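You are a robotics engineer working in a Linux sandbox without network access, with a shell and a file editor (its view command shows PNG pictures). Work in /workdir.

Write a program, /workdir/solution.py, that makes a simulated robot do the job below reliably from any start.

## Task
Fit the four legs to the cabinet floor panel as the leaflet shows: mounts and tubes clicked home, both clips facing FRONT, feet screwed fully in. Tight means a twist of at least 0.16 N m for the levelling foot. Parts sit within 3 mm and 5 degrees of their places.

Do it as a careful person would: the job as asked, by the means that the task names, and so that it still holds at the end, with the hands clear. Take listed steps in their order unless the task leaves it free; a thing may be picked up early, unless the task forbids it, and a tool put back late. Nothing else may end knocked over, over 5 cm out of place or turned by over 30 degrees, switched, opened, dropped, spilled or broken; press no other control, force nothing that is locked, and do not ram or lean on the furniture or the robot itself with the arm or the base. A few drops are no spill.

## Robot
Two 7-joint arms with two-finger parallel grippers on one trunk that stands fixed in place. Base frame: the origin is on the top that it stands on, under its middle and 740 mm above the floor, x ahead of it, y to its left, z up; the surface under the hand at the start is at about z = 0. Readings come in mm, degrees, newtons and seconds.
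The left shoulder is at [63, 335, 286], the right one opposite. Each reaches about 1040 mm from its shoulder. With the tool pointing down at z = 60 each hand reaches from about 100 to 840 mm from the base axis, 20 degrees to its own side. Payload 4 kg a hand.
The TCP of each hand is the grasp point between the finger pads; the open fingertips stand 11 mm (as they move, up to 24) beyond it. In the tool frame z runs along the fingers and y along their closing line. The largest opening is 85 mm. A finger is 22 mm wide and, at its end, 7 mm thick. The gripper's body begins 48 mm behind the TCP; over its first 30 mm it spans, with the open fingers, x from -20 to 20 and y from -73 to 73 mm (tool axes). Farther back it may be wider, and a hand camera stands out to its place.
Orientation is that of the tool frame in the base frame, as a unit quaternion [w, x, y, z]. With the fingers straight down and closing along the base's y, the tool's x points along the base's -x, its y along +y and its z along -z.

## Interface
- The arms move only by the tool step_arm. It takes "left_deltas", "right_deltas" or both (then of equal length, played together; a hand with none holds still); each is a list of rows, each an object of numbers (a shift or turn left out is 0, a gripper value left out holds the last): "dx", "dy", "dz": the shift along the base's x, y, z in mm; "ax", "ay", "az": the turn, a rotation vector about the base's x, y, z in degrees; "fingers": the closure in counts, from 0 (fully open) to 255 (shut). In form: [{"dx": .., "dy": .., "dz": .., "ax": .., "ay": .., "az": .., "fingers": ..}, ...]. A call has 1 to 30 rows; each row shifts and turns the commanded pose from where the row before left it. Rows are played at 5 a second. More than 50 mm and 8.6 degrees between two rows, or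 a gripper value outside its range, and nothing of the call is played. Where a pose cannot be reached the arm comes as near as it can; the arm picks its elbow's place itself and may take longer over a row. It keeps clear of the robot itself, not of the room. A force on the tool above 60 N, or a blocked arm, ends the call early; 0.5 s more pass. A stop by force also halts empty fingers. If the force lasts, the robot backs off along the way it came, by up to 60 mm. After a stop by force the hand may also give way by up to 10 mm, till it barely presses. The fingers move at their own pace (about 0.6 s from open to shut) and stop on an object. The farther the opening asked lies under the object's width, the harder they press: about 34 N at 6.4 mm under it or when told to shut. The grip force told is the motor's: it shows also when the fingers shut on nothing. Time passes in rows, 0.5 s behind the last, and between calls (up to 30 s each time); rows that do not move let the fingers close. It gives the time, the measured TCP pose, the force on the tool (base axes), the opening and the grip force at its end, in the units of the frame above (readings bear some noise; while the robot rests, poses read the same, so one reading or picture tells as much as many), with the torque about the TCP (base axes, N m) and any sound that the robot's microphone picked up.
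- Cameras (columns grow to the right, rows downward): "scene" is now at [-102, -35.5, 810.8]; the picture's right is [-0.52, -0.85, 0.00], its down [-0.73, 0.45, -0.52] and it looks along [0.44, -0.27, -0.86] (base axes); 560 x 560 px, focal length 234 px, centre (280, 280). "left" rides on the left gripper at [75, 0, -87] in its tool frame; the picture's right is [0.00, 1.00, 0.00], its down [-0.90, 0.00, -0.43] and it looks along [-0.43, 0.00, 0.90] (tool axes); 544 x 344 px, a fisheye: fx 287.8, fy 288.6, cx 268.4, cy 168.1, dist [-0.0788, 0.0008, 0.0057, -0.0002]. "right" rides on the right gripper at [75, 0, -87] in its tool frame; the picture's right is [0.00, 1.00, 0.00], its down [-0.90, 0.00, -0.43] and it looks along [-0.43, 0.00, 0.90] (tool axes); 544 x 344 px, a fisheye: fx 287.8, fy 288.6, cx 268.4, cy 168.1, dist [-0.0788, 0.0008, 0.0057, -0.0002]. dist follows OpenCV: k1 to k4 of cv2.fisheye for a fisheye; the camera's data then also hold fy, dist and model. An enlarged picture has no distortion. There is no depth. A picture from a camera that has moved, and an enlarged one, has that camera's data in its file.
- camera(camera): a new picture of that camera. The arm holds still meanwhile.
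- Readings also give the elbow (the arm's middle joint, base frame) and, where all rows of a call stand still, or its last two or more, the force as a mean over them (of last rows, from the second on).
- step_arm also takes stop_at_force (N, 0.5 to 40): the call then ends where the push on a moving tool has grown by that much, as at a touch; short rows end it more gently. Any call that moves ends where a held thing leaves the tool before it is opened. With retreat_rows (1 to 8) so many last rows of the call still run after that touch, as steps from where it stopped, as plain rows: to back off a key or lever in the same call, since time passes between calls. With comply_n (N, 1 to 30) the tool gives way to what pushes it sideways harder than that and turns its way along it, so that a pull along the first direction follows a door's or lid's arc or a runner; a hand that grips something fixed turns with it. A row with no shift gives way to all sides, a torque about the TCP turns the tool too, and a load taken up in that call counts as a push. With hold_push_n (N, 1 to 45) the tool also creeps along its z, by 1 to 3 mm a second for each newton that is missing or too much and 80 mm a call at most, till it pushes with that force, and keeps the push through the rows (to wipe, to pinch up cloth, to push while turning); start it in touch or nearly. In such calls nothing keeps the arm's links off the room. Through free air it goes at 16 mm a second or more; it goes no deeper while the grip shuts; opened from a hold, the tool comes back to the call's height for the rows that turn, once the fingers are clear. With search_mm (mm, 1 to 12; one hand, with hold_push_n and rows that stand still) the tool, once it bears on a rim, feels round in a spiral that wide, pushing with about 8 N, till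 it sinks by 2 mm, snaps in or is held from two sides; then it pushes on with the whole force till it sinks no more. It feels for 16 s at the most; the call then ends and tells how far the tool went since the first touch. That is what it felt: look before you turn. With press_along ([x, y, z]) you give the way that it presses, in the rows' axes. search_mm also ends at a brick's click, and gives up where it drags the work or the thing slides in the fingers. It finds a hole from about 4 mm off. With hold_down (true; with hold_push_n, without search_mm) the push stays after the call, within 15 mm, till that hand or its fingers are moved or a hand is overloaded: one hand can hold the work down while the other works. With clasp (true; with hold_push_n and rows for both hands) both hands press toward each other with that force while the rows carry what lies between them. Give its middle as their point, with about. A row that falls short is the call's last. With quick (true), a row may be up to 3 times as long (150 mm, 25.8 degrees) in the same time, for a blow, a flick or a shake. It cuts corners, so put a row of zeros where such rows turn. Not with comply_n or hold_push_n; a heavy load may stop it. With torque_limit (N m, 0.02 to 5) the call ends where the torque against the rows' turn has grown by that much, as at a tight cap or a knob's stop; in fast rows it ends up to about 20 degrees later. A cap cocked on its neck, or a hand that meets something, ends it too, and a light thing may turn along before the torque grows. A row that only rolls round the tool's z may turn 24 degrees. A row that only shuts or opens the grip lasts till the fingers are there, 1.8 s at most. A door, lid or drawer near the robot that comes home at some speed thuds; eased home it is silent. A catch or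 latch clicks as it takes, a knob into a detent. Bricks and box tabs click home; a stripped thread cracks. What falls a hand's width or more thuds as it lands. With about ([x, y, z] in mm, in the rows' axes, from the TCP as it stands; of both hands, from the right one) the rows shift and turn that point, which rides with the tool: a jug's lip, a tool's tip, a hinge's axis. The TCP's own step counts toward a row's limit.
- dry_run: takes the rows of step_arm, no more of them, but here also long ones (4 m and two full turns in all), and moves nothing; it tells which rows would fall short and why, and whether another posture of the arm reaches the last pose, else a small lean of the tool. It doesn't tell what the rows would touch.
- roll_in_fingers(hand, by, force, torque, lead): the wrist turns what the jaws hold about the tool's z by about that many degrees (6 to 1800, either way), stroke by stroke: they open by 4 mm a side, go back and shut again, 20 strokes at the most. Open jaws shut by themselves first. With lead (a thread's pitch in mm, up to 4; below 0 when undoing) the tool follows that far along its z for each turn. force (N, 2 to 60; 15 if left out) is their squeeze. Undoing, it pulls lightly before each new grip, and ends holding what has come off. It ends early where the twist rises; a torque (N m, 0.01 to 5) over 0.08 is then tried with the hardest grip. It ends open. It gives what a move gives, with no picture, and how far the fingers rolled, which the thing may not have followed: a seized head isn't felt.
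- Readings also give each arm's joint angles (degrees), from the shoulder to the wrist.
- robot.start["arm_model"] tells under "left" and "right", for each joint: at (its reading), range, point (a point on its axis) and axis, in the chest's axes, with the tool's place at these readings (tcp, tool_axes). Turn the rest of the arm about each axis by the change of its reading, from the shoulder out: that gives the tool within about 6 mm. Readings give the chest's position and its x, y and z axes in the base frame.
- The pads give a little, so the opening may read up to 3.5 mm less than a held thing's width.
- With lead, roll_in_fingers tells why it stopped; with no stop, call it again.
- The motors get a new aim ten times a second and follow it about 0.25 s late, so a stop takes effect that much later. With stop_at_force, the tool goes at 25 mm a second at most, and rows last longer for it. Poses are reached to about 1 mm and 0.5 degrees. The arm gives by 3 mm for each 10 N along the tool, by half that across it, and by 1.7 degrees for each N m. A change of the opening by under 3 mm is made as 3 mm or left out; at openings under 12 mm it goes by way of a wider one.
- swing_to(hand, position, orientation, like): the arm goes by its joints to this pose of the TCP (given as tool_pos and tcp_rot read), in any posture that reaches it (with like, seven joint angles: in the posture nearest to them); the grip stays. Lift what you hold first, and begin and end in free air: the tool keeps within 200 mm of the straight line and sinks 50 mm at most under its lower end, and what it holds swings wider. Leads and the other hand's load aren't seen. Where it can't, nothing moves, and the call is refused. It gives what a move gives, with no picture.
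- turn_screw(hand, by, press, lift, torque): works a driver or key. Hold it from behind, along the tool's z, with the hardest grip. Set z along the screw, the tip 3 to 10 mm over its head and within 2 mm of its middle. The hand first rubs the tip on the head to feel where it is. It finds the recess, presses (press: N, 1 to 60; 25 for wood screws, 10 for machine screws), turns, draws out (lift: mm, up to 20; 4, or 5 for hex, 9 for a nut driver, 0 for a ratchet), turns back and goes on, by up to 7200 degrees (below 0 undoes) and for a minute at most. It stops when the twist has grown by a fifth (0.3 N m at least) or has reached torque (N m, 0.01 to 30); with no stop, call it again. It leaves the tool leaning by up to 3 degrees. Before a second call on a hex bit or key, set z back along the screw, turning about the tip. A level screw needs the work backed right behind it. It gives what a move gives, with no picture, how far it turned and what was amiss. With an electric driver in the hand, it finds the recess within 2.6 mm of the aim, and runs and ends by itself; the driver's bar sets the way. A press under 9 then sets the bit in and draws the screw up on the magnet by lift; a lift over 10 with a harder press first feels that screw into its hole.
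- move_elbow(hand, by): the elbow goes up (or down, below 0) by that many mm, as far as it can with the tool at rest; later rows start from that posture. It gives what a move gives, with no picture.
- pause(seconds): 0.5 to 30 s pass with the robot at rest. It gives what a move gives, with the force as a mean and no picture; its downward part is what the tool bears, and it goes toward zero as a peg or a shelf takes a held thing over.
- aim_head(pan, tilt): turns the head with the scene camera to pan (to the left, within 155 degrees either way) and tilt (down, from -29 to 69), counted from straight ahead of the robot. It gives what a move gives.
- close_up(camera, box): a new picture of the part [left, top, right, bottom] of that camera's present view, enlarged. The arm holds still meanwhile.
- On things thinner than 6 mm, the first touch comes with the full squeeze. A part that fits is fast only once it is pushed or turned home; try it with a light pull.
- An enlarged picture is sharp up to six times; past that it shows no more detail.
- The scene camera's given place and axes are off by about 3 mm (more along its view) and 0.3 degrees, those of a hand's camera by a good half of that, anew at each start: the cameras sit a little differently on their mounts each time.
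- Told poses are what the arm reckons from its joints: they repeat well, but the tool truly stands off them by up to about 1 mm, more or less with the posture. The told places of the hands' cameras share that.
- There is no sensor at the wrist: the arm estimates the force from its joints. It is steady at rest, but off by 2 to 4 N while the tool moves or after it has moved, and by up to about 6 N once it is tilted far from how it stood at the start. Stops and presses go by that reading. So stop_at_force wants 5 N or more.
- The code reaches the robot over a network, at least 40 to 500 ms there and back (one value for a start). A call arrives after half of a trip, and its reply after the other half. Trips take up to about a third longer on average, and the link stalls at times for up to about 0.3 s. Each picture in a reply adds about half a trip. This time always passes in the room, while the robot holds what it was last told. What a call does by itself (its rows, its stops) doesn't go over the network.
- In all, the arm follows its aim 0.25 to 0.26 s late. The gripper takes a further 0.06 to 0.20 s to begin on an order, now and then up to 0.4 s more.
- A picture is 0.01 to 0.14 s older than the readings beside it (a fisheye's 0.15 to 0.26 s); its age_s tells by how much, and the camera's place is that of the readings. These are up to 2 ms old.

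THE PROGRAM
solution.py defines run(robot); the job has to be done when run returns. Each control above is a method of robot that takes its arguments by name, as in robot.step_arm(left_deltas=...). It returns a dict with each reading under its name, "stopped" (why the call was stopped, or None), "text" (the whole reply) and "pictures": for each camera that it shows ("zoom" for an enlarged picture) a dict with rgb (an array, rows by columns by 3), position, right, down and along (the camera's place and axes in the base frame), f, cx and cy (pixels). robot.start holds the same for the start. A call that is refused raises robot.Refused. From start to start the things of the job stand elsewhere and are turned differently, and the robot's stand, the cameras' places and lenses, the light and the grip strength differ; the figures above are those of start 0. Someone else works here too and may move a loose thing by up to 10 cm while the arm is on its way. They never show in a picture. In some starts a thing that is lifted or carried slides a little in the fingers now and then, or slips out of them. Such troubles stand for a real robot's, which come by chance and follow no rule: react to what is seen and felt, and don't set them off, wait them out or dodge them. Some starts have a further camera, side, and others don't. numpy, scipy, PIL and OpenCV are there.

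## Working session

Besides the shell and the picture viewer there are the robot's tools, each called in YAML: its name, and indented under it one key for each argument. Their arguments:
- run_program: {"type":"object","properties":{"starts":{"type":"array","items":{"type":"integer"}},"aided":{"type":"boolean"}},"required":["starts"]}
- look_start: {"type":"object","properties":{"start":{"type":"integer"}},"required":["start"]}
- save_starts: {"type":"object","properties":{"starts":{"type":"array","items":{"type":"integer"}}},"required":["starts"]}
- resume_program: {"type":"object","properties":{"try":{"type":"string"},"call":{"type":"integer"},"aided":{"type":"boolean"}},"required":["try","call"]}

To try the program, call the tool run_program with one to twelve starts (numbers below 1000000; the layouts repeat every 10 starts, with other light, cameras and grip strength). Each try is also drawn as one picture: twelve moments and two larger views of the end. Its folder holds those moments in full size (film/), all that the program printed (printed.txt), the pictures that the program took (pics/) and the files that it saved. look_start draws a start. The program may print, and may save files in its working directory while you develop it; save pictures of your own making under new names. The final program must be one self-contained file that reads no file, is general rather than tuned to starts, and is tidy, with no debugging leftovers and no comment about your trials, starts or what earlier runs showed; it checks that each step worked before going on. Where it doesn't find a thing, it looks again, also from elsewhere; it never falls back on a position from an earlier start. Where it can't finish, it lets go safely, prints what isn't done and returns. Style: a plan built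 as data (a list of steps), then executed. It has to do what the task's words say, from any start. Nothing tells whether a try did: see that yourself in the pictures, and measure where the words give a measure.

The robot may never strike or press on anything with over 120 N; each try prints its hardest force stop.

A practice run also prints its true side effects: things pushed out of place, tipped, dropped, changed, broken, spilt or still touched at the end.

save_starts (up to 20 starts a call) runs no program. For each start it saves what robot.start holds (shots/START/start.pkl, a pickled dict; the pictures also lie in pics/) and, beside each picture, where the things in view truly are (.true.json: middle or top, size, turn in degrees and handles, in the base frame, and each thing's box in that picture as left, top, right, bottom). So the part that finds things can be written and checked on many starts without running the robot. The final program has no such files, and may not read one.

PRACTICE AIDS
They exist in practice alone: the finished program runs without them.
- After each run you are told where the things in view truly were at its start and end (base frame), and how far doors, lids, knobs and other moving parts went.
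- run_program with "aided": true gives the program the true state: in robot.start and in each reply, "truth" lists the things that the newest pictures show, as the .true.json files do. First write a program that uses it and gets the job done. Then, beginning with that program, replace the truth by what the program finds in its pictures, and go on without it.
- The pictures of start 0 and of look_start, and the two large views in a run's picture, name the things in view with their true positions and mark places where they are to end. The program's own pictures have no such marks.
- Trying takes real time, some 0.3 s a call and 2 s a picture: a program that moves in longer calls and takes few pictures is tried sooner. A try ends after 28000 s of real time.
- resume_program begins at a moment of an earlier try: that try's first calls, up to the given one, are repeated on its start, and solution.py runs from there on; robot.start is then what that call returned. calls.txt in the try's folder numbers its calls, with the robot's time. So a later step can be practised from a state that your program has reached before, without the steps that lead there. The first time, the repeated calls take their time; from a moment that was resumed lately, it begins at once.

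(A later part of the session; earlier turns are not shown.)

View /workdir/pics/m0.png

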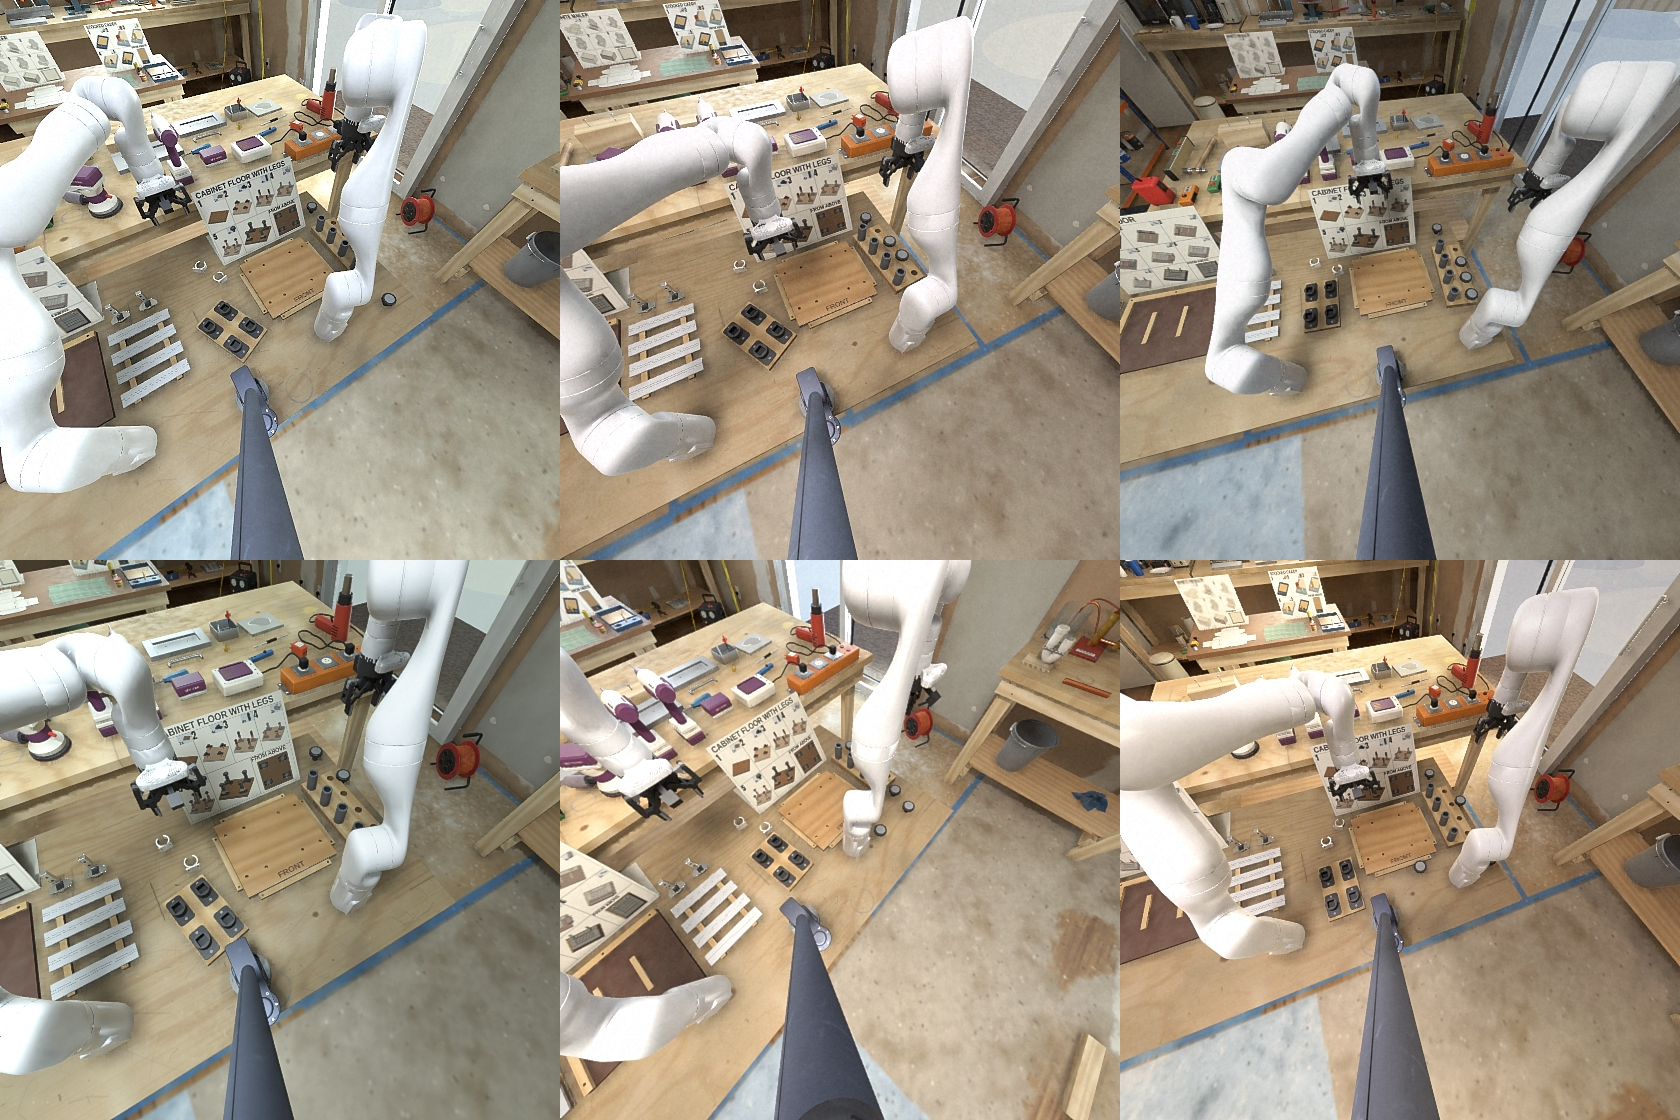

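```bash
mkdir -p /workdir/dev; cd /workdir; cat > dev/base.py <<'EOF'
import numpy as np, cv2, json, pickle
from scipy.spatial.transform import Rotation as Rot
DOWN = Rot.from_quat([0,1,0,0])
def q2r(q): return Rot.from_quat([q[1],q[2],q[3],q[0]])
def ori(yaw, tilt=0):
    return Rot.from_euler('z',yaw,degrees=True)*Rot.from_euler('y',tilt,degrees=True)*DOWN
class R:
    def __init__(s, robot):
        s.r=robot; s.last=dict(robot.start); s.n=0
    def upd(s,rep):
        s.last.update(rep); return rep
    def pos(s,h): return np.array(s.last[h+'_tool_pos'],float)
    def rot(s,h): return q2r(s.last[h+'_tcp_rot'])
    def step(s,h,rows,**kw):
        rep=s.upd(s.r.step_arm(**{h+'_deltas':rows},**kw))
        return rep
    def move(s,h,p=None,R=None,fingers=None,mm=40,deg=8,**kw):
        p0=s.pos(h); R0=s.rot(h)
        p=p0 if p is None else np.array(p,float); R=R0 if R is None else R
        d=p-p0; rv=np.degrees((R*R0.inv()).as_rotvec())
        n=max(1,int(np.ceil(max(np.linalg.norm(d)/mm,np.linalg.norm(rv)/deg))))
        row=dict(zip(['dx','dy','dz','ax','ay','az'],map(float,np.r_[d,rv]/n)))
        if fingers is not None: row['fingers']=fingers
        while n>0:
            k=min(n,30); rep=s.step(h,[row]*k,**kw); n-=k
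            if rep['stopped']: break
        s.say(h,'move',rep)
        return rep
    def say(s,h,tag,rep):
        print(tag,h,s.pos(h),np.round((s.rot(h)*DOWN.inv()).as_euler('ZYX',degrees=True),1),'F',rep.get(h+'_ft_force'),'T',rep.get(h+'_torque'),'w',rep.get(h+'_width'),rep.get(h+'_finger_force'),'J',rep.get(h+'_joint angles'),'stop',rep['stopped'],'t',rep.get('clock'), {k:v for k,v in rep.items() if not k.startswith(('left_','right_','chest','head','clock','stopped','text','pictures','truth'))})
    def cam(s,c):
        rep=s.r.camera(camera=c); return rep['pictures'][c]
    def zoom(s,c,box):
        rep=s.r.close_up(camera=c,box=[int(b) for b in box]); return rep['pictures']['zoom']
def project(pic,P):
    P=np.atleast_2d(np.array(P,float))-pic['position']
    x,y,z=P@pic['right'],P@pic['down'],P@pic['along']
    if pic.get('model')=='fisheye':
        r=np.hypot(x,y); t=np.arctan2(r,z); k=pic['dist']
        td=t*(1+k[0]*t**2+k[1]*t**4+k[2]*t**6+k[3]*t**8)/np.maximum(r,1e-9)
        return np.c_[pic['cx']+pic['f']*x*td,pic['cy']+pic['fy']*y*td]
    return np.c_[pic['cx']+pic['f']*x/z,pic['cy']+pic.get('fy',pic['f'])*y/z]
def zoom_at(s,c,pic,P,half):
    u,v=project(pic,P)[0]
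    return s.zoom(c,[u-half,v-half,u+half,v+half])
EOF
cat dev/base.py > solution.py; cat >> solution.py <<'EOF'
def run(robot):
    s=R(robot)
    print(robot.start.get('truth'))
    pic=robot.start['pictures']['scene']
    rep=s.move('left',[330,215,300])
    print(rep['text']); print(rep.keys(), rep['pictures'].keys())
    z=zoom_at(s,'scene',pic,[642,-33,133],60)
    print({k:(v if k!='rgb' else v.shape) for k,v in z.items()})
    zoom_at(s,'scene',pic,[370,-80,10],50)
    zoom_at(s,'scene',pic,[320,215,10],40)
    zoom_at(s,'scene',pic,[340,-350,10],55)
    s.cam('left')
    z=s.zoom('left',[170,0,370,150])
    print({k:(v if k!='rgb' else v.shape) for k,v in z.items()})
    s.move('left',[370,215,150])
    s.cam('left')
    s.zoom('left',[170,50,370,250])
    s.move('left',[520,190,150])
    s.cam('left')
    s.zoom('left',[170,50,370,250])
    s.move('left',[400,100,300])
    s.move('left',[380,-40,260],ori(0,-35))
    s.cam('left')
    s.zoom('left',[120,60,420,300])
    s.move('left',[370,-80,200],ori(0,0))
    s.cam('left')
    s.move('left',[370,200,300],ori(0,0))
    s.move('right',[350,-350,250],ori(0,0))
    s.cam('right')
    s.zoom('right',[170,50,370,250])
EOF
```

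```text
(no output)
```

run_program:
  starts: [2]
  aided: true

```text
start 2: the program ran to its end; ended at 19 s after 23 calls; force stops 0; side effects: none; picture: runs/003_start2/film.png
truly, at the start (base frame, mm): toe kick clip middle [474.0, 140.0, 14.0], turned -79.0 degrees; toe kick clip middle [538.0, 238.0, 14.0], turned -77.0 degrees; leg mount middle [376.0, 174.0, 28.0], turned -2.0 degrees; leg tube middle [456.0, -325.0, 55.0], turned -96.0 degrees; levelling foot middle [589.0, -360.0, 22.0], turned 108.0 degrees; leg mount middle [379.0, 254.0, 28.0], turned -2.0 degrees; leg tube middle [377.0, -316.0, 55.0], turned -96.0 degrees; levelling foot middle [368.0, -396.0, 30.0], turned -96.0 degrees; leg mount middle [262.0, 178.0, 28.0], turned -2.0 degrees; leg tube middle [297.0, -308.0, 55.0], turned -96.0 degrees; levelling foot middle [289.0, -387.0, 30.0], turned -96.0 degrees; leg mount middle [265.0, 258.0, 28.0], turned -2.0 degrees; leg tube middle [218.0, -300.0, 55.0], turned -96.0 degrees; levelling foot middle [209.0, -379.0, 30.0], turned -96.0 degrees; leaflet middle [642.0, -33.0, 133.0], turned -91.0 degrees; cabinet floor panel middle [370.0, -80.0, 10.0], turned -90.0 degrees
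truly, at the end (base frame, mm): toe kick clip middle [474.0, 140.0, 14.0], turned -79.0 degrees; toe kick clip middle [538.0, 238.0, 14.0], turned -77.0 degrees; leg mount middle [376.0, 174.0, 28.0], turned -2.0 degrees; leg tube middle [456.0, -325.0, 55.0], turned -96.0 degrees; levelling foot middle [589.0, -360.0, 22.0], turned 108.0 degrees; leg mount middle [379.0, 254.0, 28.0], turned -2.0 degrees; leg tube middle [377.0, -316.0, 55.0], turned -96.0 degrees; levelling foot middle [368.0, -396.0, 30.0], turned -96.0 degrees; leg mount middle [262.0, 178.0, 28.0], turned -2.0 degrees; leg tube middle [297.0, -308.0, 55.0], turned -96.0 degrees; levelling foot middle [289.0, -387.0, 30.0], turned -96.0 degrees; leg mount middle [265.0, 258.0, 28.0], turned -2.0 degrees; leg tube middle [218.0, -300.0, 55.0], turned -96.0 degrees; levelling foot middle [209.0, -379.0, 30.0], turned -96.0 degrees; drilled block middle [333.0, -352.0, 15.0], turned -96.0 degrees; drilled board middle [320.0, 216.0, 10.0], turned -92.0 degrees
cp_rot', 'left_ft_force', 'left_torque', 'left_width', 'left_finger_force', 'left_joint angles', 'left_elbow', 'right_tool_pos', 'right_tcp_rot', 'right_ft_force', 'right_torque', 'right_width', 'right_finger_force', 'right_joint angles', 'right_elbow', "left joints allow a turn about the tool's z of", 'chest position', 'chest axes', 'head pan, tilt', 'truth', 'pictures']) dict_keys([])
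{'position': array([-94.5, -15.2, 810. ]), 'right': array([-0.226 , -0.9741,  0.    ]), 'down': array([-0.8391,  0.1946, -0.508 ]), 'along': array([ 0.4949, -0.1148, -0.8613]), 'f': 994.2, 'cx': 438.7, 'cy': 574.0, 'age_s': 0.082, 'rgb': (560, 560, 3)}
{'position': array([254.2, 214.7, 386.4]), 'right': array([-1.4e-03,  1.0e+00,  1.0e-04]), 'down': array([0.9022, 0.0012, 0.4313]), 'along': array([ 4.313e-01,  7.000e-04, -9.022e-01]), 'f': 623.6, 'cx': 266.9, 'cy': 519.9, 'age_s': 0.2, 'rgb': (544, 544, 3)}
move left [370.  215.4 149.5] [0.1 0.1 0. ] F [-0.2, 1.3, 2.8] T [-0.05, 0.0, 0.11] w 85.2 0.1 J [7.3, 17.2, -15.8, 120.6, 6.7, 43.1, 152.7] stop None t 5.1 {"left joints allow a turn about the tool's z of": [100.0, -360.0]}
move left [520.4 189.3 149.2] [0.1 0.  0. ] F [-0.7, 0.5, 1.4] T [-0.09, -0.01, 0.2] w 85.2 0.2 J [8.5, 33.3, -12.8, 92.7, 8.5, 55.0, 155.8] stop None t 7.1 {"left joints allow a turn about the tool's z of": [60.0, -360.0]}
move left [399.1  99.6 300.6] [ 0.  -0.2 -0.1] F [-0.9, 1.7, 2.6] T [-0.19, -0.06, 0.24] w 85.2 0.1 J [21.0, 15.6, -17.2, 90.3, 4.8, 74.7, 141.1] stop None t 9.5 {"left joints allow a turn about the tool's z of": [40.0, -360.0]}
move left [380.9 -38.9 259.6] [  0.4 -34.6  -0.1] F [0.0, 0.4, 1.9] T [0.05, 0.31, -0.06] w 85.2 0.1 J [71.7, 18.4, 4.3, 104.5, 40.9, 50.8, 87.1] stop None t 11.2 {"left joints allow a turn about the tool's z of": [90.0, -320.0]}
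move left [369.1 -80.9 201.6] [-0.3 -0.3 -0.1] F [0.8, 1.0, -1.1] T [0.07, 0.12, 0.18] w 85.2 0.0 J [47.7, 33.0, -8.9, 81.6, 5.6, 65.6, 123.0] stop None t 13.3 {"left joints allow a turn about the tool's z of": [90.0, -350.0]}
move left [370.4 200.  298.7] [ 0.  -0.1  0. ] F [-1.4, -0.4, 2.2] T [0.17, -0.15, 0.24] w 85.2 0.1 J [19.4, 5.2, -3.3, 102.7, 0.3, 72.0, 157.2] stop None t 16.5 {"left joints allow a turn about the tool's z of": [20.0, -330.0]}
move right [ 349.3 -349.6  249.7] [ 0.1  0.  -0.1] F [-0.2, -0.7, -1.1] T [0.06, -0.12, 0.04] w 85.2 0.0 J [1.3, 1.5, 5.5, 116.4, 0.0, 62.1, -175.7] stop None t 18.8 {"right joints allow a turn about the tool's z of": [0.0, -350.0]}
```

```bash
cd /workdir; ls runs/003_start2 runs/003_start2/pics; cat runs/003_start2/calls.txt; head -c 5000 runs/003_start2/printed.txt | tail -c 2500
cat > dev/mont.py <<'EOF'
import sys
from PIL import Image, ImageDraw
out=sys.argv[1]; cols=int(sys.argv[2]); fs=sys.argv[3:]
ims=[Image.open(f).convert('RGB') for f in fs]
w=max(i.width for i in ims); h=max(i.height for i in ims)
W=Image.new('RGB',(w*cols,h*((len(ims)+cols-1)//cols)))
for k,i in enumerate(ims):
    ImageDraw.Draw(i).text((3,3),fs[k].split('/')[-1],fill=(255,0,0))
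    W.paste(i,(w*(k%cols),h*(k//cols)))
W.save(out)
EOF
python3 dev/mont.py pics/m.png 3 $(ls runs/003_start2/pics/*zoom*.png)
```

```text
runs/003_start2:
calls.txt
film
film.png
pics
printed.txt
solution.py

runs/003_start2/pics:
000_left.json
000_left.png
000_right.json
000_right.png
000_scene.json
000_scene.png
000_side.json
000_side.png
002_zoom.json
002_zoom.png
003_zoom.json
003_zoom.png
004_zoom.json
004_zoom.png
005_zoom.json
005_zoom.png
006_left.json
006_left.png
007_zoom.json
007_zoom.png
010_left.json
010_left.png
011_zoom.json
011_zoom.png
013_left.json
013_left.png
014_zoom.json
014_zoom.png
018_left.json
018_left.png
019_zoom.json
019_zoom.png
021_left.json
021_left.png
025_right.json
025_right.png
026_zoom.json
026_zoom.png
1 2.5 s step_arm
2 2.6 s close_up
3 2.8 s close_up
4 3.0 s close_up
5 3.2 s close_up
6 3.4 s camera
7 3.6 s close_up
8 5.1 s step_arm
9 5.2 s camera
10 5.4 s close_up
11 7.1 s step_arm
12 7.2 s camera
13 7.4 s close_up
14 9.5 s step_arm
15 11.2 s step_arm
16 11.3 s camera
17 11.5 s close_up
18 13.3 s step_arm
19 13.5 s camera
20 16.5 s step_arm
21 18.8 s step_arm
22 18.9 s camera
23 19.1 s close_up
[0.003, -0.001, 1.0, -0.003]
left_ft_force: [0.5, 0.4, 0.7]
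left_torque: [0.04, 0.1, 0.15]
left_width: 85.2
left_finger_force: 0.0
left_joint angles: [5.8, -0.6, -16.6, 108.6, -0.3, 71.6, 157.6]
left_elbow: [53.8, 335.8, 706.8]
right_tool_pos: [430.5, -616.8, 246.5]
right_tcp_rot: [0.0, -0.001, 1.0, 0.0]
right_ft_force: [-0.3, 0.1, -0.2]
right_torque: [-0.03, -0.06, -0.04]
right_width: 85.2
right_finger_force: 0.0
right_joint angles: [-27.4, 24.7, 15.8, 86.8, -7.0, 69.4, -135.7]
right_elbow: [215.3, -417.1, 666.9]
left joints allow a turn about the tool's z of: [10.0, -330.0]
chest position: [-0.0, -0.0, 285.5]
chest axes: [[1.0, 0.0001, 0.0], [-0.0001, 1.0, 0.0], [0.0, 0.0, 1.0]]
head pan, tilt: [-13.1, 59.5]
dict_keys(['stopped', 'text', 'clock', 'left_tool_pos', 'left_tcp_rot', 'left_ft_force', 'left_torque', 'left_width', 'left_finger_force', 'left_joint angles', 'left_elbow', 'right_tool_pos', 'right_tcp_rot', 'right_ft_force', 'right_torque', 'right_width', 'right_finger_force', 'right_joint angles', 'right_elbow', "left joints allow a turn about the tool's z of", 'chest position', 'chest axes', 'head pan, tilt', 'truth', 'pictures']) dict_keys([])
{'position': array([-94.5, -15.2, 810. ]), 'right': array([-0.226 , -0.9741,  0.    ]), 'down': array([-0.8391,  0.1946, -0.508 ]), 'along': array([ 0.4949, -0.1148, -0.8613]), 'f': 994.2, 'cx': 438.7, 'cy': 574.0, 'age_s': 0.082, 'rgb': (560, 560, 3)}
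{'position': array([254.2, 214.7, 386.4]), 'right': array([-1.4e-03,  1.0e+00,  1.0e-04]), 'down': array([0.9022, 0.0012, 0.4313]), 'along': array([ 4.313e-01,  7.000e-04, -9.022e-01]), 'f': 623.6, 'cx': 266.9, 'cy': 519.9, 'age_s': 0.2, 'rgb': (544, 544, 3)}
move left [370.  215.4 149.5] [0.1 0.1 0. ] F [-0.2, 1.3, 2.8] T [-0.05, 0.0, 0.11] w 85.2 0.1 J [7.3, 17.2, -15.8, 120.6, 6.7, 43.1, 152.7] stop None t 5.1 {"left joints allow a turn about the tool's z of": [100.0, -360.0]}
move left [520.4 189.3 149.2] [0.1 0.  0. ] F [-0.7, 0.5, 1.4] T [-0.09, -0.01, 0.2] w 85.2 0.2 J [8.5, 33.3, -12.8, 92.7, 8.5, 55.0, 155.8] stop None t 7.1 {"left joints allow a turn about the tool's z of": [60.0, -360.0]}
move left [399.1  99.6 300.6] [ 0.  -0.2 -0.1] F [-0.9, 1.7, 2.6] T [-0.19, -0.06, 0.24] w 85.2 0.1 J [21.0, 15.6, -17.2, 90.3, 4.8, 74.7, 141.1] stop None t 9.5 {"left joints allow a turn about the tool's z of": [40.0, -360.0]}
move left [380.9 -38.9 259.6] [  0.4 -34.6  -0.1] F [0.0, 0.4, 1.9] T [0.05, 0.31, -0.06] w 85.2 0.1 J [71.7, 18.4, 4.3, 104.5, 40.9, 50
```

View /workdir/pics/m.png

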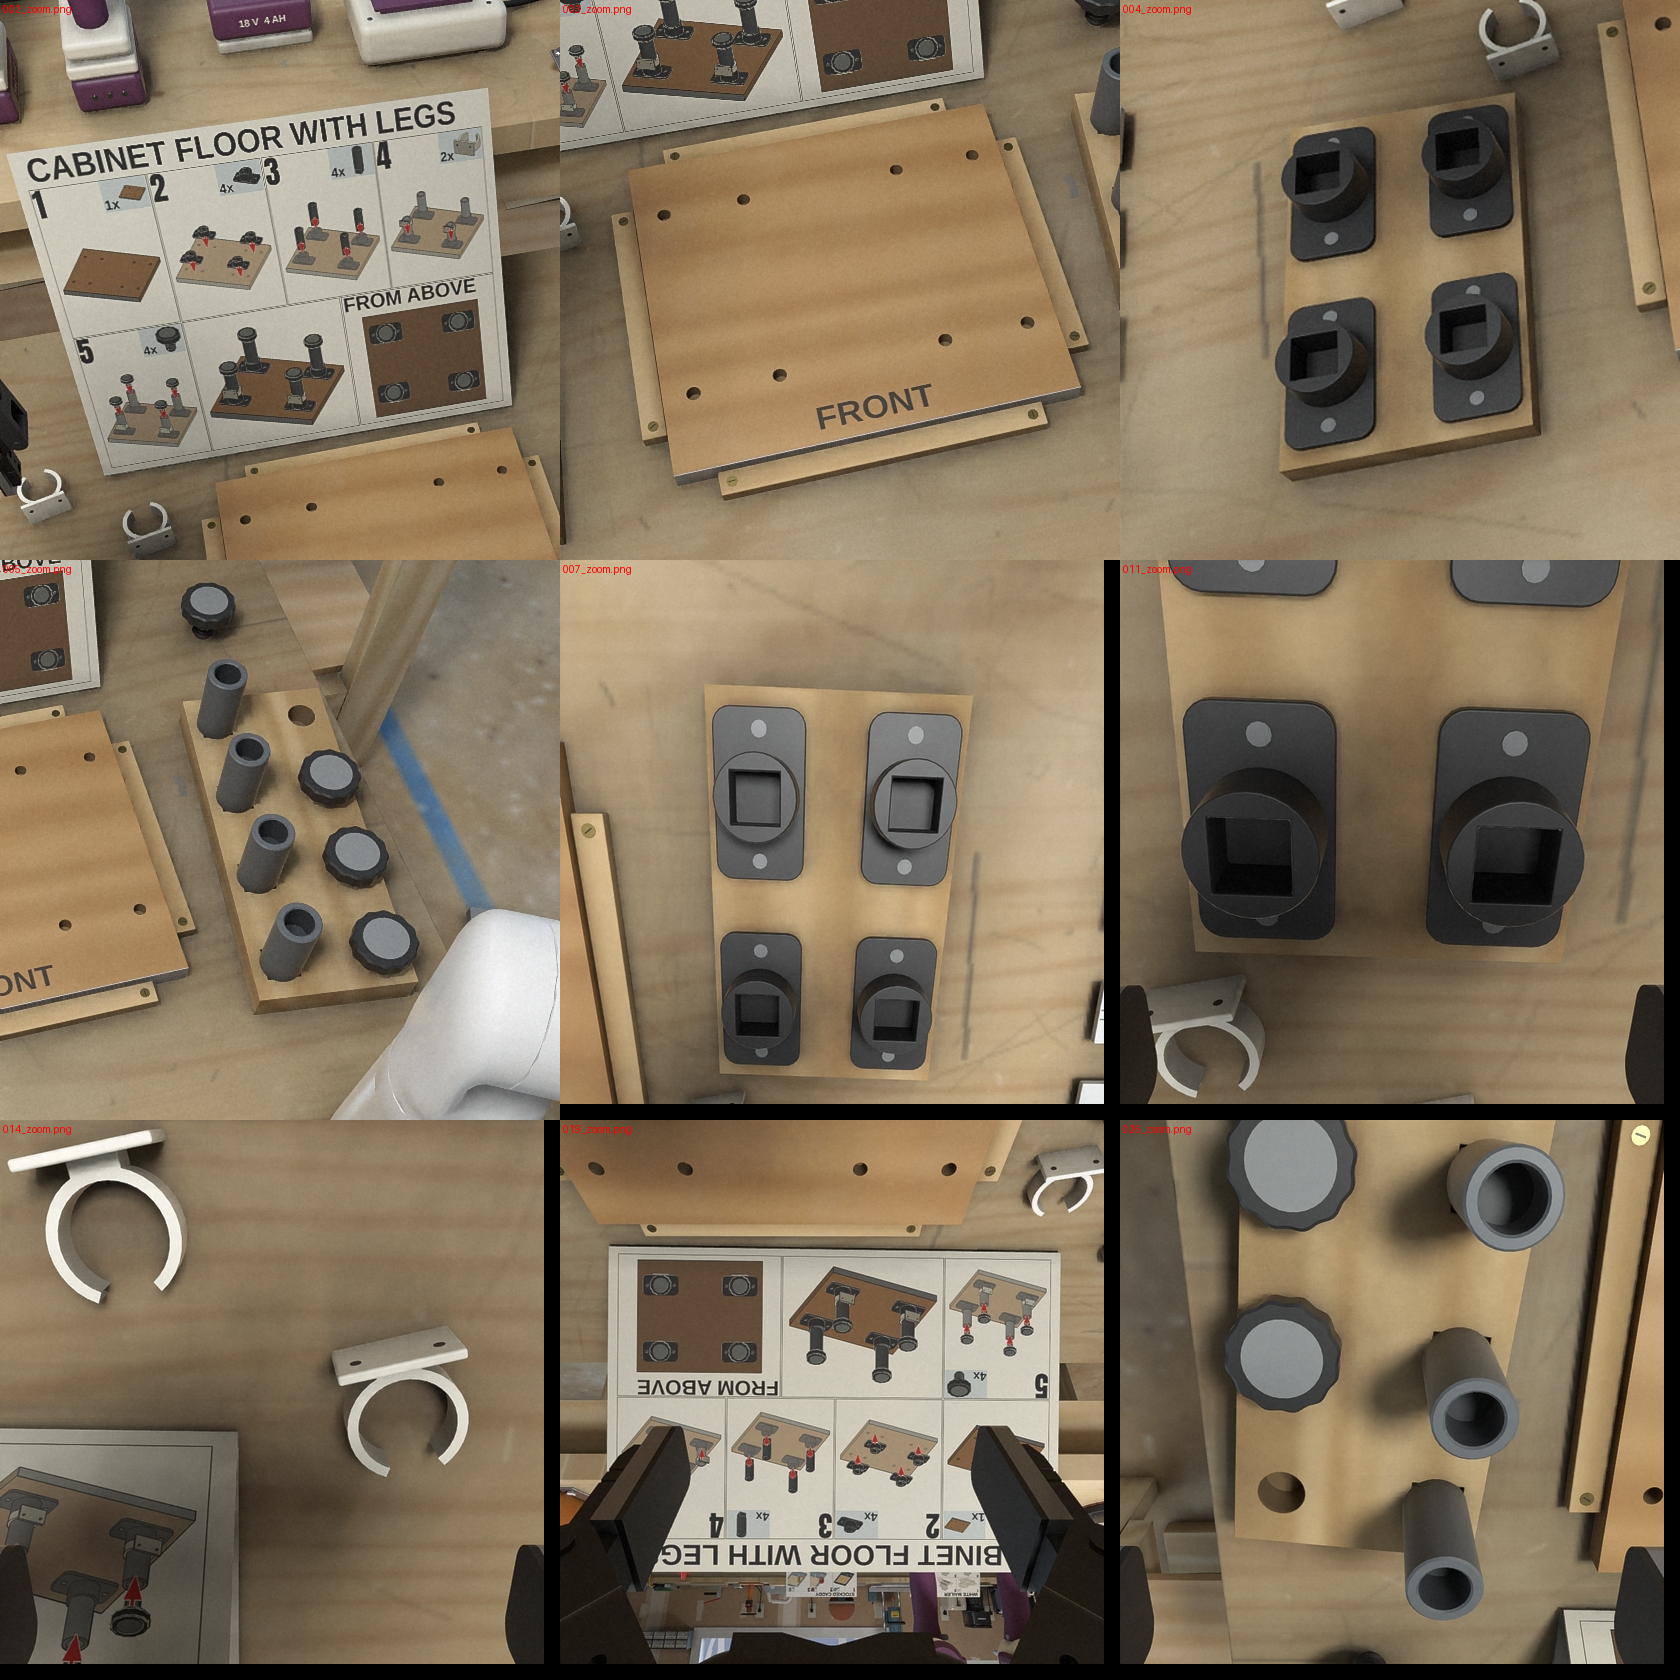

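```bash
cd /workdir; cat dev/base.py > solution.py; cat >> solution.py <<'EOF'
def run(robot):
    s=R(robot)
    pic=robot.start['pictures']['scene']
    s.move('left',[330,215,300])
    s.move('left',[380,-40,260],ori(0,-35))
    s.cam('left')
    s.zoom('left',[215,115,305,190])
    s.zoom('left',[135,115,225,190])
    s.zoom('left',[300,115,390,190])
    s.move('left',[380,-140,260],ori(0,-50))
    p=s.cam('left')
    zoom_at(s,'left',p,[660,-190,180],45)
    s.move('left',[370,200,300],ori(0,0))
    # pick a mount
    s.move('left',[376,174,120],ori(-2),fingers=60)
    s.cam('left')
    s.move('left',[376,174,42],ori(-2),mm=20,stop_at_force=15)
    s.cam('left')
    rep=s.step('left',[{'fingers':255}]); s.say('left','grip',rep)
    s.move('left',[376,174,70],ori(-2),mm=8)
    s.move('left',[376,174,150],ori(-2),mm=30)
    s.cam('left')
    s.zoom('left',[168,130,368,330])
    pic=s.cam('scene')
    zoom_at(s,'scene',pic,[376,174,130],25)
    # tube
    s.move('right',[297,-308,200],ori(-6+90),fingers=80)
    s.cam('right')
    s.move('right',[297,-308,85],ori(-6+90),mm=20,stop_at_force=15)
    rep=s.step('right',[{'fingers':255}]); s.say('right','grip',rep)
    s.move('right',[297,-308,120],ori(-6+90),mm=8)
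    s.move('right',[297,-308,220],ori(-6+90),mm=30)
    s.cam('right')
    s.zoom('right',[168,130,368,330])
    s.move('right',[297,-108,300],ori(0),mm=30)
    pic=s.cam('scene')
    zoom_at(s,'scene',pic,[297,-108,260],30)
    p=s.cam('right')
    zoom_at(s,'right',p,[376,174,130],40)
    p=s.cam('left')
    s.move('right',[297,-108,150],ori(0),mm=30)
    p=s.cam('left')
    zoom_at(s,'left',p,[297,-108,120],45)
    p=s.cam('right')
    zoom_at(s,'right',p,[376,174,130],30)
    pic=s.cam('scene')
    zoom_at(s,'scene',pic,[340,-350,10],40)
    zoom_at(s,'scene',pic,[589,-360,22],12)
EOF
```

```text
(no output)
```

run_program:
  starts: [2]

```text
start 2: the program crashed; ended at 44 s after 38 calls; force stops 0; side effects: cl socket is still touched; cl leg is still touched; picture: runs/004_start2/film.png
truly, at the start (base frame, mm): toe kick clip middle [474.0, 140.0, 14.0], turned -79.0 degrees; toe kick clip middle [538.0, 238.0, 14.0], turned -77.0 degrees; leg mount middle [376.0, 174.0, 28.0], turned -2.0 degrees; leg tube middle [456.0, -325.0, 55.0], turned -96.0 degrees; levelling foot middle [589.0, -360.0, 22.0], turned 108.0 degrees; leg mount middle [379.0, 254.0, 28.0], turned -2.0 degrees; leg tube middle [377.0, -316.0, 55.0], turned -96.0 degrees; levelling foot middle [368.0, -396.0, 30.0], turned -96.0 degrees; leg mount middle [262.0, 178.0, 28.0], turned -2.0 degrees; leg tube middle [297.0, -308.0, 55.0], turned -96.0 degrees; levelling foot middle [289.0, -387.0, 30.0], turned -96.0 degrees; leg mount middle [265.0, 258.0, 28.0], turned -2.0 degrees; leg tube middle [218.0, -300.0, 55.0], turned -96.0 degrees; levelling foot middle [209.0, -379.0, 30.0], turned -96.0 degrees; leaflet middle [642.0, -33.0, 133.0], turned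 -91.0 degrees; cabinet floor panel middle [370.0, -80.0, 10.0], turned -90.0 degrees
truly, at the end (base frame, mm): toe kick clip middle [474.0, 140.0, 14.0], turned -79.0 degrees; toe kick clip middle [538.0, 238.0, 14.0], turned -77.0 degrees; leg mount middle [376.0, 174.0, 136.0], turned -2.0 degrees; leg tube middle [456.0, -325.0, 55.0], turned -96.0 degrees; levelling foot middle [589.0, -360.0, 22.0], turned 108.0 degrees; leg mount middle [379.0, 254.0, 28.0], turned -2.0 degrees; leg tube middle [377.0, -316.0, 55.0], turned -96.0 degrees; levelling foot middle [368.0, -396.0, 30.0], turned -96.0 degrees; leg mount middle [262.0, 178.0, 28.0], turned -2.0 degrees; leg tube middle [298.0, -108.0, 121.0], turned -179.0 degrees; levelling foot middle [289.0, -387.0, 30.0], turned -96.0 degrees; leg mount middle [265.0, 258.0, 28.0], turned -2.0 degrees; leg tube middle [218.0, -300.0, 55.0], turned -96.0 degrees; levelling foot middle [209.0, -379.0, 30.0], turned -96.0 degrees; drilled board middle [320.0, 216.0, 10.0], turned -92.0 degrees; cabinet floor panel middle [370.0, -80.0, 10.0], turned -90.0 degrees
] F [1.2, 0.3, -2.4] T [-0.18, 0.18, 0.01] w 58.0 0.1 J [-4.2, -0.8, -9.3, 129.5, -0.1, 51.1, -100.8] stop None t 25.1 {"right joints allow a turn about the tool's z of": [70.0, -270.0]}
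move right [ 296.5 -308.    84.9] [83.7 -0.2  0.2] F [1.1, 2.4, 0.1] T [-0.37, 0.06, 0.01] w 58.0 0.1 J [-2.2, 17.7, -8.5, 141.3, 6.6, 21.4, -108.5] stop None t 30.5 {"right joints allow a turn about the tool's z of": [180.0, -360.0]}
grip right [ 296.5 -308.1   85. ] [83.7 -0.1  0.1] F [1.0, 2.3, 0.2] T [-0.38, 0.08, 0.02] w 34.0 28.0 J [-2.2, 17.6, -8.5, 141.4, 6.6, 21.4, -108.5] stop None t 32.2 {"right joints allow a turn about the tool's z of": [180.0, -360.0]}
move right [ 296.9 -308.3  120.4] [84.  -0.1  0.1] F [0.2, 2.3, -3.1] T [-0.32, -0.03, 0.01] w 34.0 27.5 J [-4.3, 11.0, -10.3, 138.2, 3.5, 31.1, -104.9] stop None t 33.8 {"right joints allow a turn about the tool's z of": [180.0, -360.0]}
move right [ 297.3 -308.2  220.4] [84.2 -0.1  0.1] F [0.8, 1.5, -1.7] T [-0.29, 0.09, 0.04] w 34.0 28.4 J [-5.9, -2.8, -10.1, 126.8, -0.7, 56.0, -99.8] stop None t 35.2 {"right joints allow a turn about the tool's z of": [70.0, -270.0]}
move right [ 296.9 -107.6  298.7] [-0.3  0.5 -0.5] F [0.5, -0.4, -2.5] T [-0.08, 0.06, 0.0] w 34.0 28.1 J [-82.0, -50.1, -63.3, 102.7, -43.8, 101.5, -161.0] stop None t 41.0 {"right joints allow a turn about the tool's z of": [30.0, -360.0]}
move right [ 297.3 -108.7  150. ] [ 0.2 -0.1  0.5] F [0.3, -0.6, -0.7] T [-0.06, 0.11, 0.06] w 34.0 27.4 J [-85.6, -60.6, -75.9, 120.9, -58.4, 86.1, -150.6] stop None t 43.8 {"right joints allow a turn about the tool's z of": [40.0, -360.0]}
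Traceback (most recent call last):
  File "solution.py", line 88, in run
    zoom_at(s,'left',p,[297,-108,120],45)
    ~~~~~~~^^^^^^^^^^^^^^^^^^^^^^^^^^^^^^
  File "solution.py", line 45, in zoom_at
    return s.zoom(c,[u-half,v-half,u+half,v+half])
           ~~~~~~^^^^^^^^^^^^^^^^^^^^^^^^^^^^^^^^^
  File "solution.py", line 34, in zoom
    rep=s.r.close_up(camera=c,box=[int(b) for b in box]); return rep['pictures']['zoom']
Refused: -88 is not a number from 0 to 544
```

```bash
cd /workdir; cut -c1-220 runs/004_start2/printed.txt | head -12; python3 dev/mont.py pics/m.png 3 $(ls runs/004_start2/pics/*zoom*.png); python3 dev/mont.py pics/m2.png 3 $(ls runs/004_start2/pics/0{1,2,3,4}*{left,right}.png)
```

```text
move left [329.8 215.4 299.6] [ 0.1 -0.2 -0.2] F [0.0, 0.9, 2.2] T [-0.06, 0.01, 0.18] w 85.2 0.0 J [5.8, -0.5, -16.6, 108.6, -0.2, 71.7, 157.5] stop None t 2.6 {"left joints allow a turn about the tool's z of": [10.0, -
move left [381.4 -39.4 260.1] [  0.1 -34.7  -0. ] F [0.2, -0.2, 1.7] T [0.2, 0.31, 0.15] w 85.2 0.0 J [61.5, 18.8, -8.9, 104.1, 45.6, 53.6, 83.4] stop None t 5.5 {"left joints allow a turn about the tool's z of": [100.0,
move left [ 379.  -140.8  259.1] [ -0.5 -49.9   0.6] F [1.3, -1.4, 2.2] T [0.34, 0.37, 0.17] w 85.2 0.1 J [76.6, 32.4, -5.3, 93.4, 61.8, 63.5, 65.0] stop None t 7.7 {"left joints allow a turn about the tool's z of": [110
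move left [369.9 200.2 300.4] [ 0.2 -0.3 -0.1] F [1.0, -0.7, 1.2] T [0.2, 0.11, 0.24] w 85.2 0.1 J [4.9, 5.5, -19.5, 102.4, 2.0, 72.0, 154.9] stop None t 11.3 {"left joints allow a turn about the tool's z of": [20.0, -33
move left [376.2 173.4 119.6] [-2.1  0.3 -0.1] F [0.8, 2.2, 2.2] T [-0.17, 0.18, 0.24] w 65.2 0.0 J [11.2, 23.7, -19.2, 118.9, 11.5, 39.4, 144.3] stop None t 13.0 {"left joints allow a turn about the tool's z of": [90.0,
move left [375.5 174.3  41.1] [-2.1  0.1  0.1] F [-0.2, 0.5, 2.3] T [-0.02, 0.16, 0.28] w 65.2 0.0 J [16.0, 33.9, -13.6, 123.5, 18.5, 24.6, 137.8] stop None t 16.9 {"left joints allow a turn about the tool's z of": [90.0
grip left [375.7 174.3  41.5] [-2.1  0.   0.1] F [-0.1, 0.5, 2.5] T [0.0, 0.18, 0.27] w 48.0 27.5 J [16.0, 33.8, -13.6, 123.5, 18.4, 24.7, 137.8] stop None t 18.8 {"left joints allow a turn about the tool's z of": [90.0,
move left [376.4 174.5  70.2] [-2.1  0.   0.1] F [-2.2, -1.5, 0.5] T [0.33, -0.25, 0.27] w 48.0 28.0 J [15.0, 29.7, -14.8, 122.2, 14.9, 29.7, 141.1] stop None t 20.2 {"left joints allow a turn about the tool's z of": [90
move left [375.6 173.7 150.5] [-2.1 -0.3  0. ] F [1.4, 0.7, 0.8] T [-0.04, 0.19, 0.06] w 48.0 28.1 J [10.2, 19.8, -20.4, 117.1, 10.0, 44.4, 145.4] stop None t 21.5 {"left joints allow a turn about the tool's z of": [100.
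move right [ 297.5 -307.2  200. ] [84.3 -0.  -0.2] F [1.2, 0.3, -2.4] T [-0.18, 0.18, 0.01] w 58.0 0.1 J [-4.2, -0.8, -9.3, 129.5, -0.1, 51.1, -100.8] stop None t 25.1 {"right joints allow a turn about the tool's z of": 
move right [ 296.5 -308.    84.9] [83.7 -0.2  0.2] F [1.1, 2.4, 0.1] T [-0.37, 0.06, 0.01] w 58.0 0.1 J [-2.2, 17.7, -8.5, 141.3, 6.6, 21.4, -108.5] stop None t 30.5 {"right joints allow a turn about the tool's z of": [1
grip right [ 296.5 -308.1   85. ] [83.7 -0.1  0.1] F [1.0, 2.3, 0.2] T [-0.38, 0.08, 0.02] w 34.0 28.0 J [-2.2, 17.6, -8.5, 141.4, 6.6, 21.4, -108.5] stop None t 32.2 {"right joints allow a turn about the tool's z of": [ls: cannot access 'runs/004_start2/pics/01*right.png': No such file or directory
ls: cannot access 'runs/004_start2/pics/03*left.png': No such file or directory
ls: cannot access 'runs/004_start2/pics/04*right.png': No such file or directory
```

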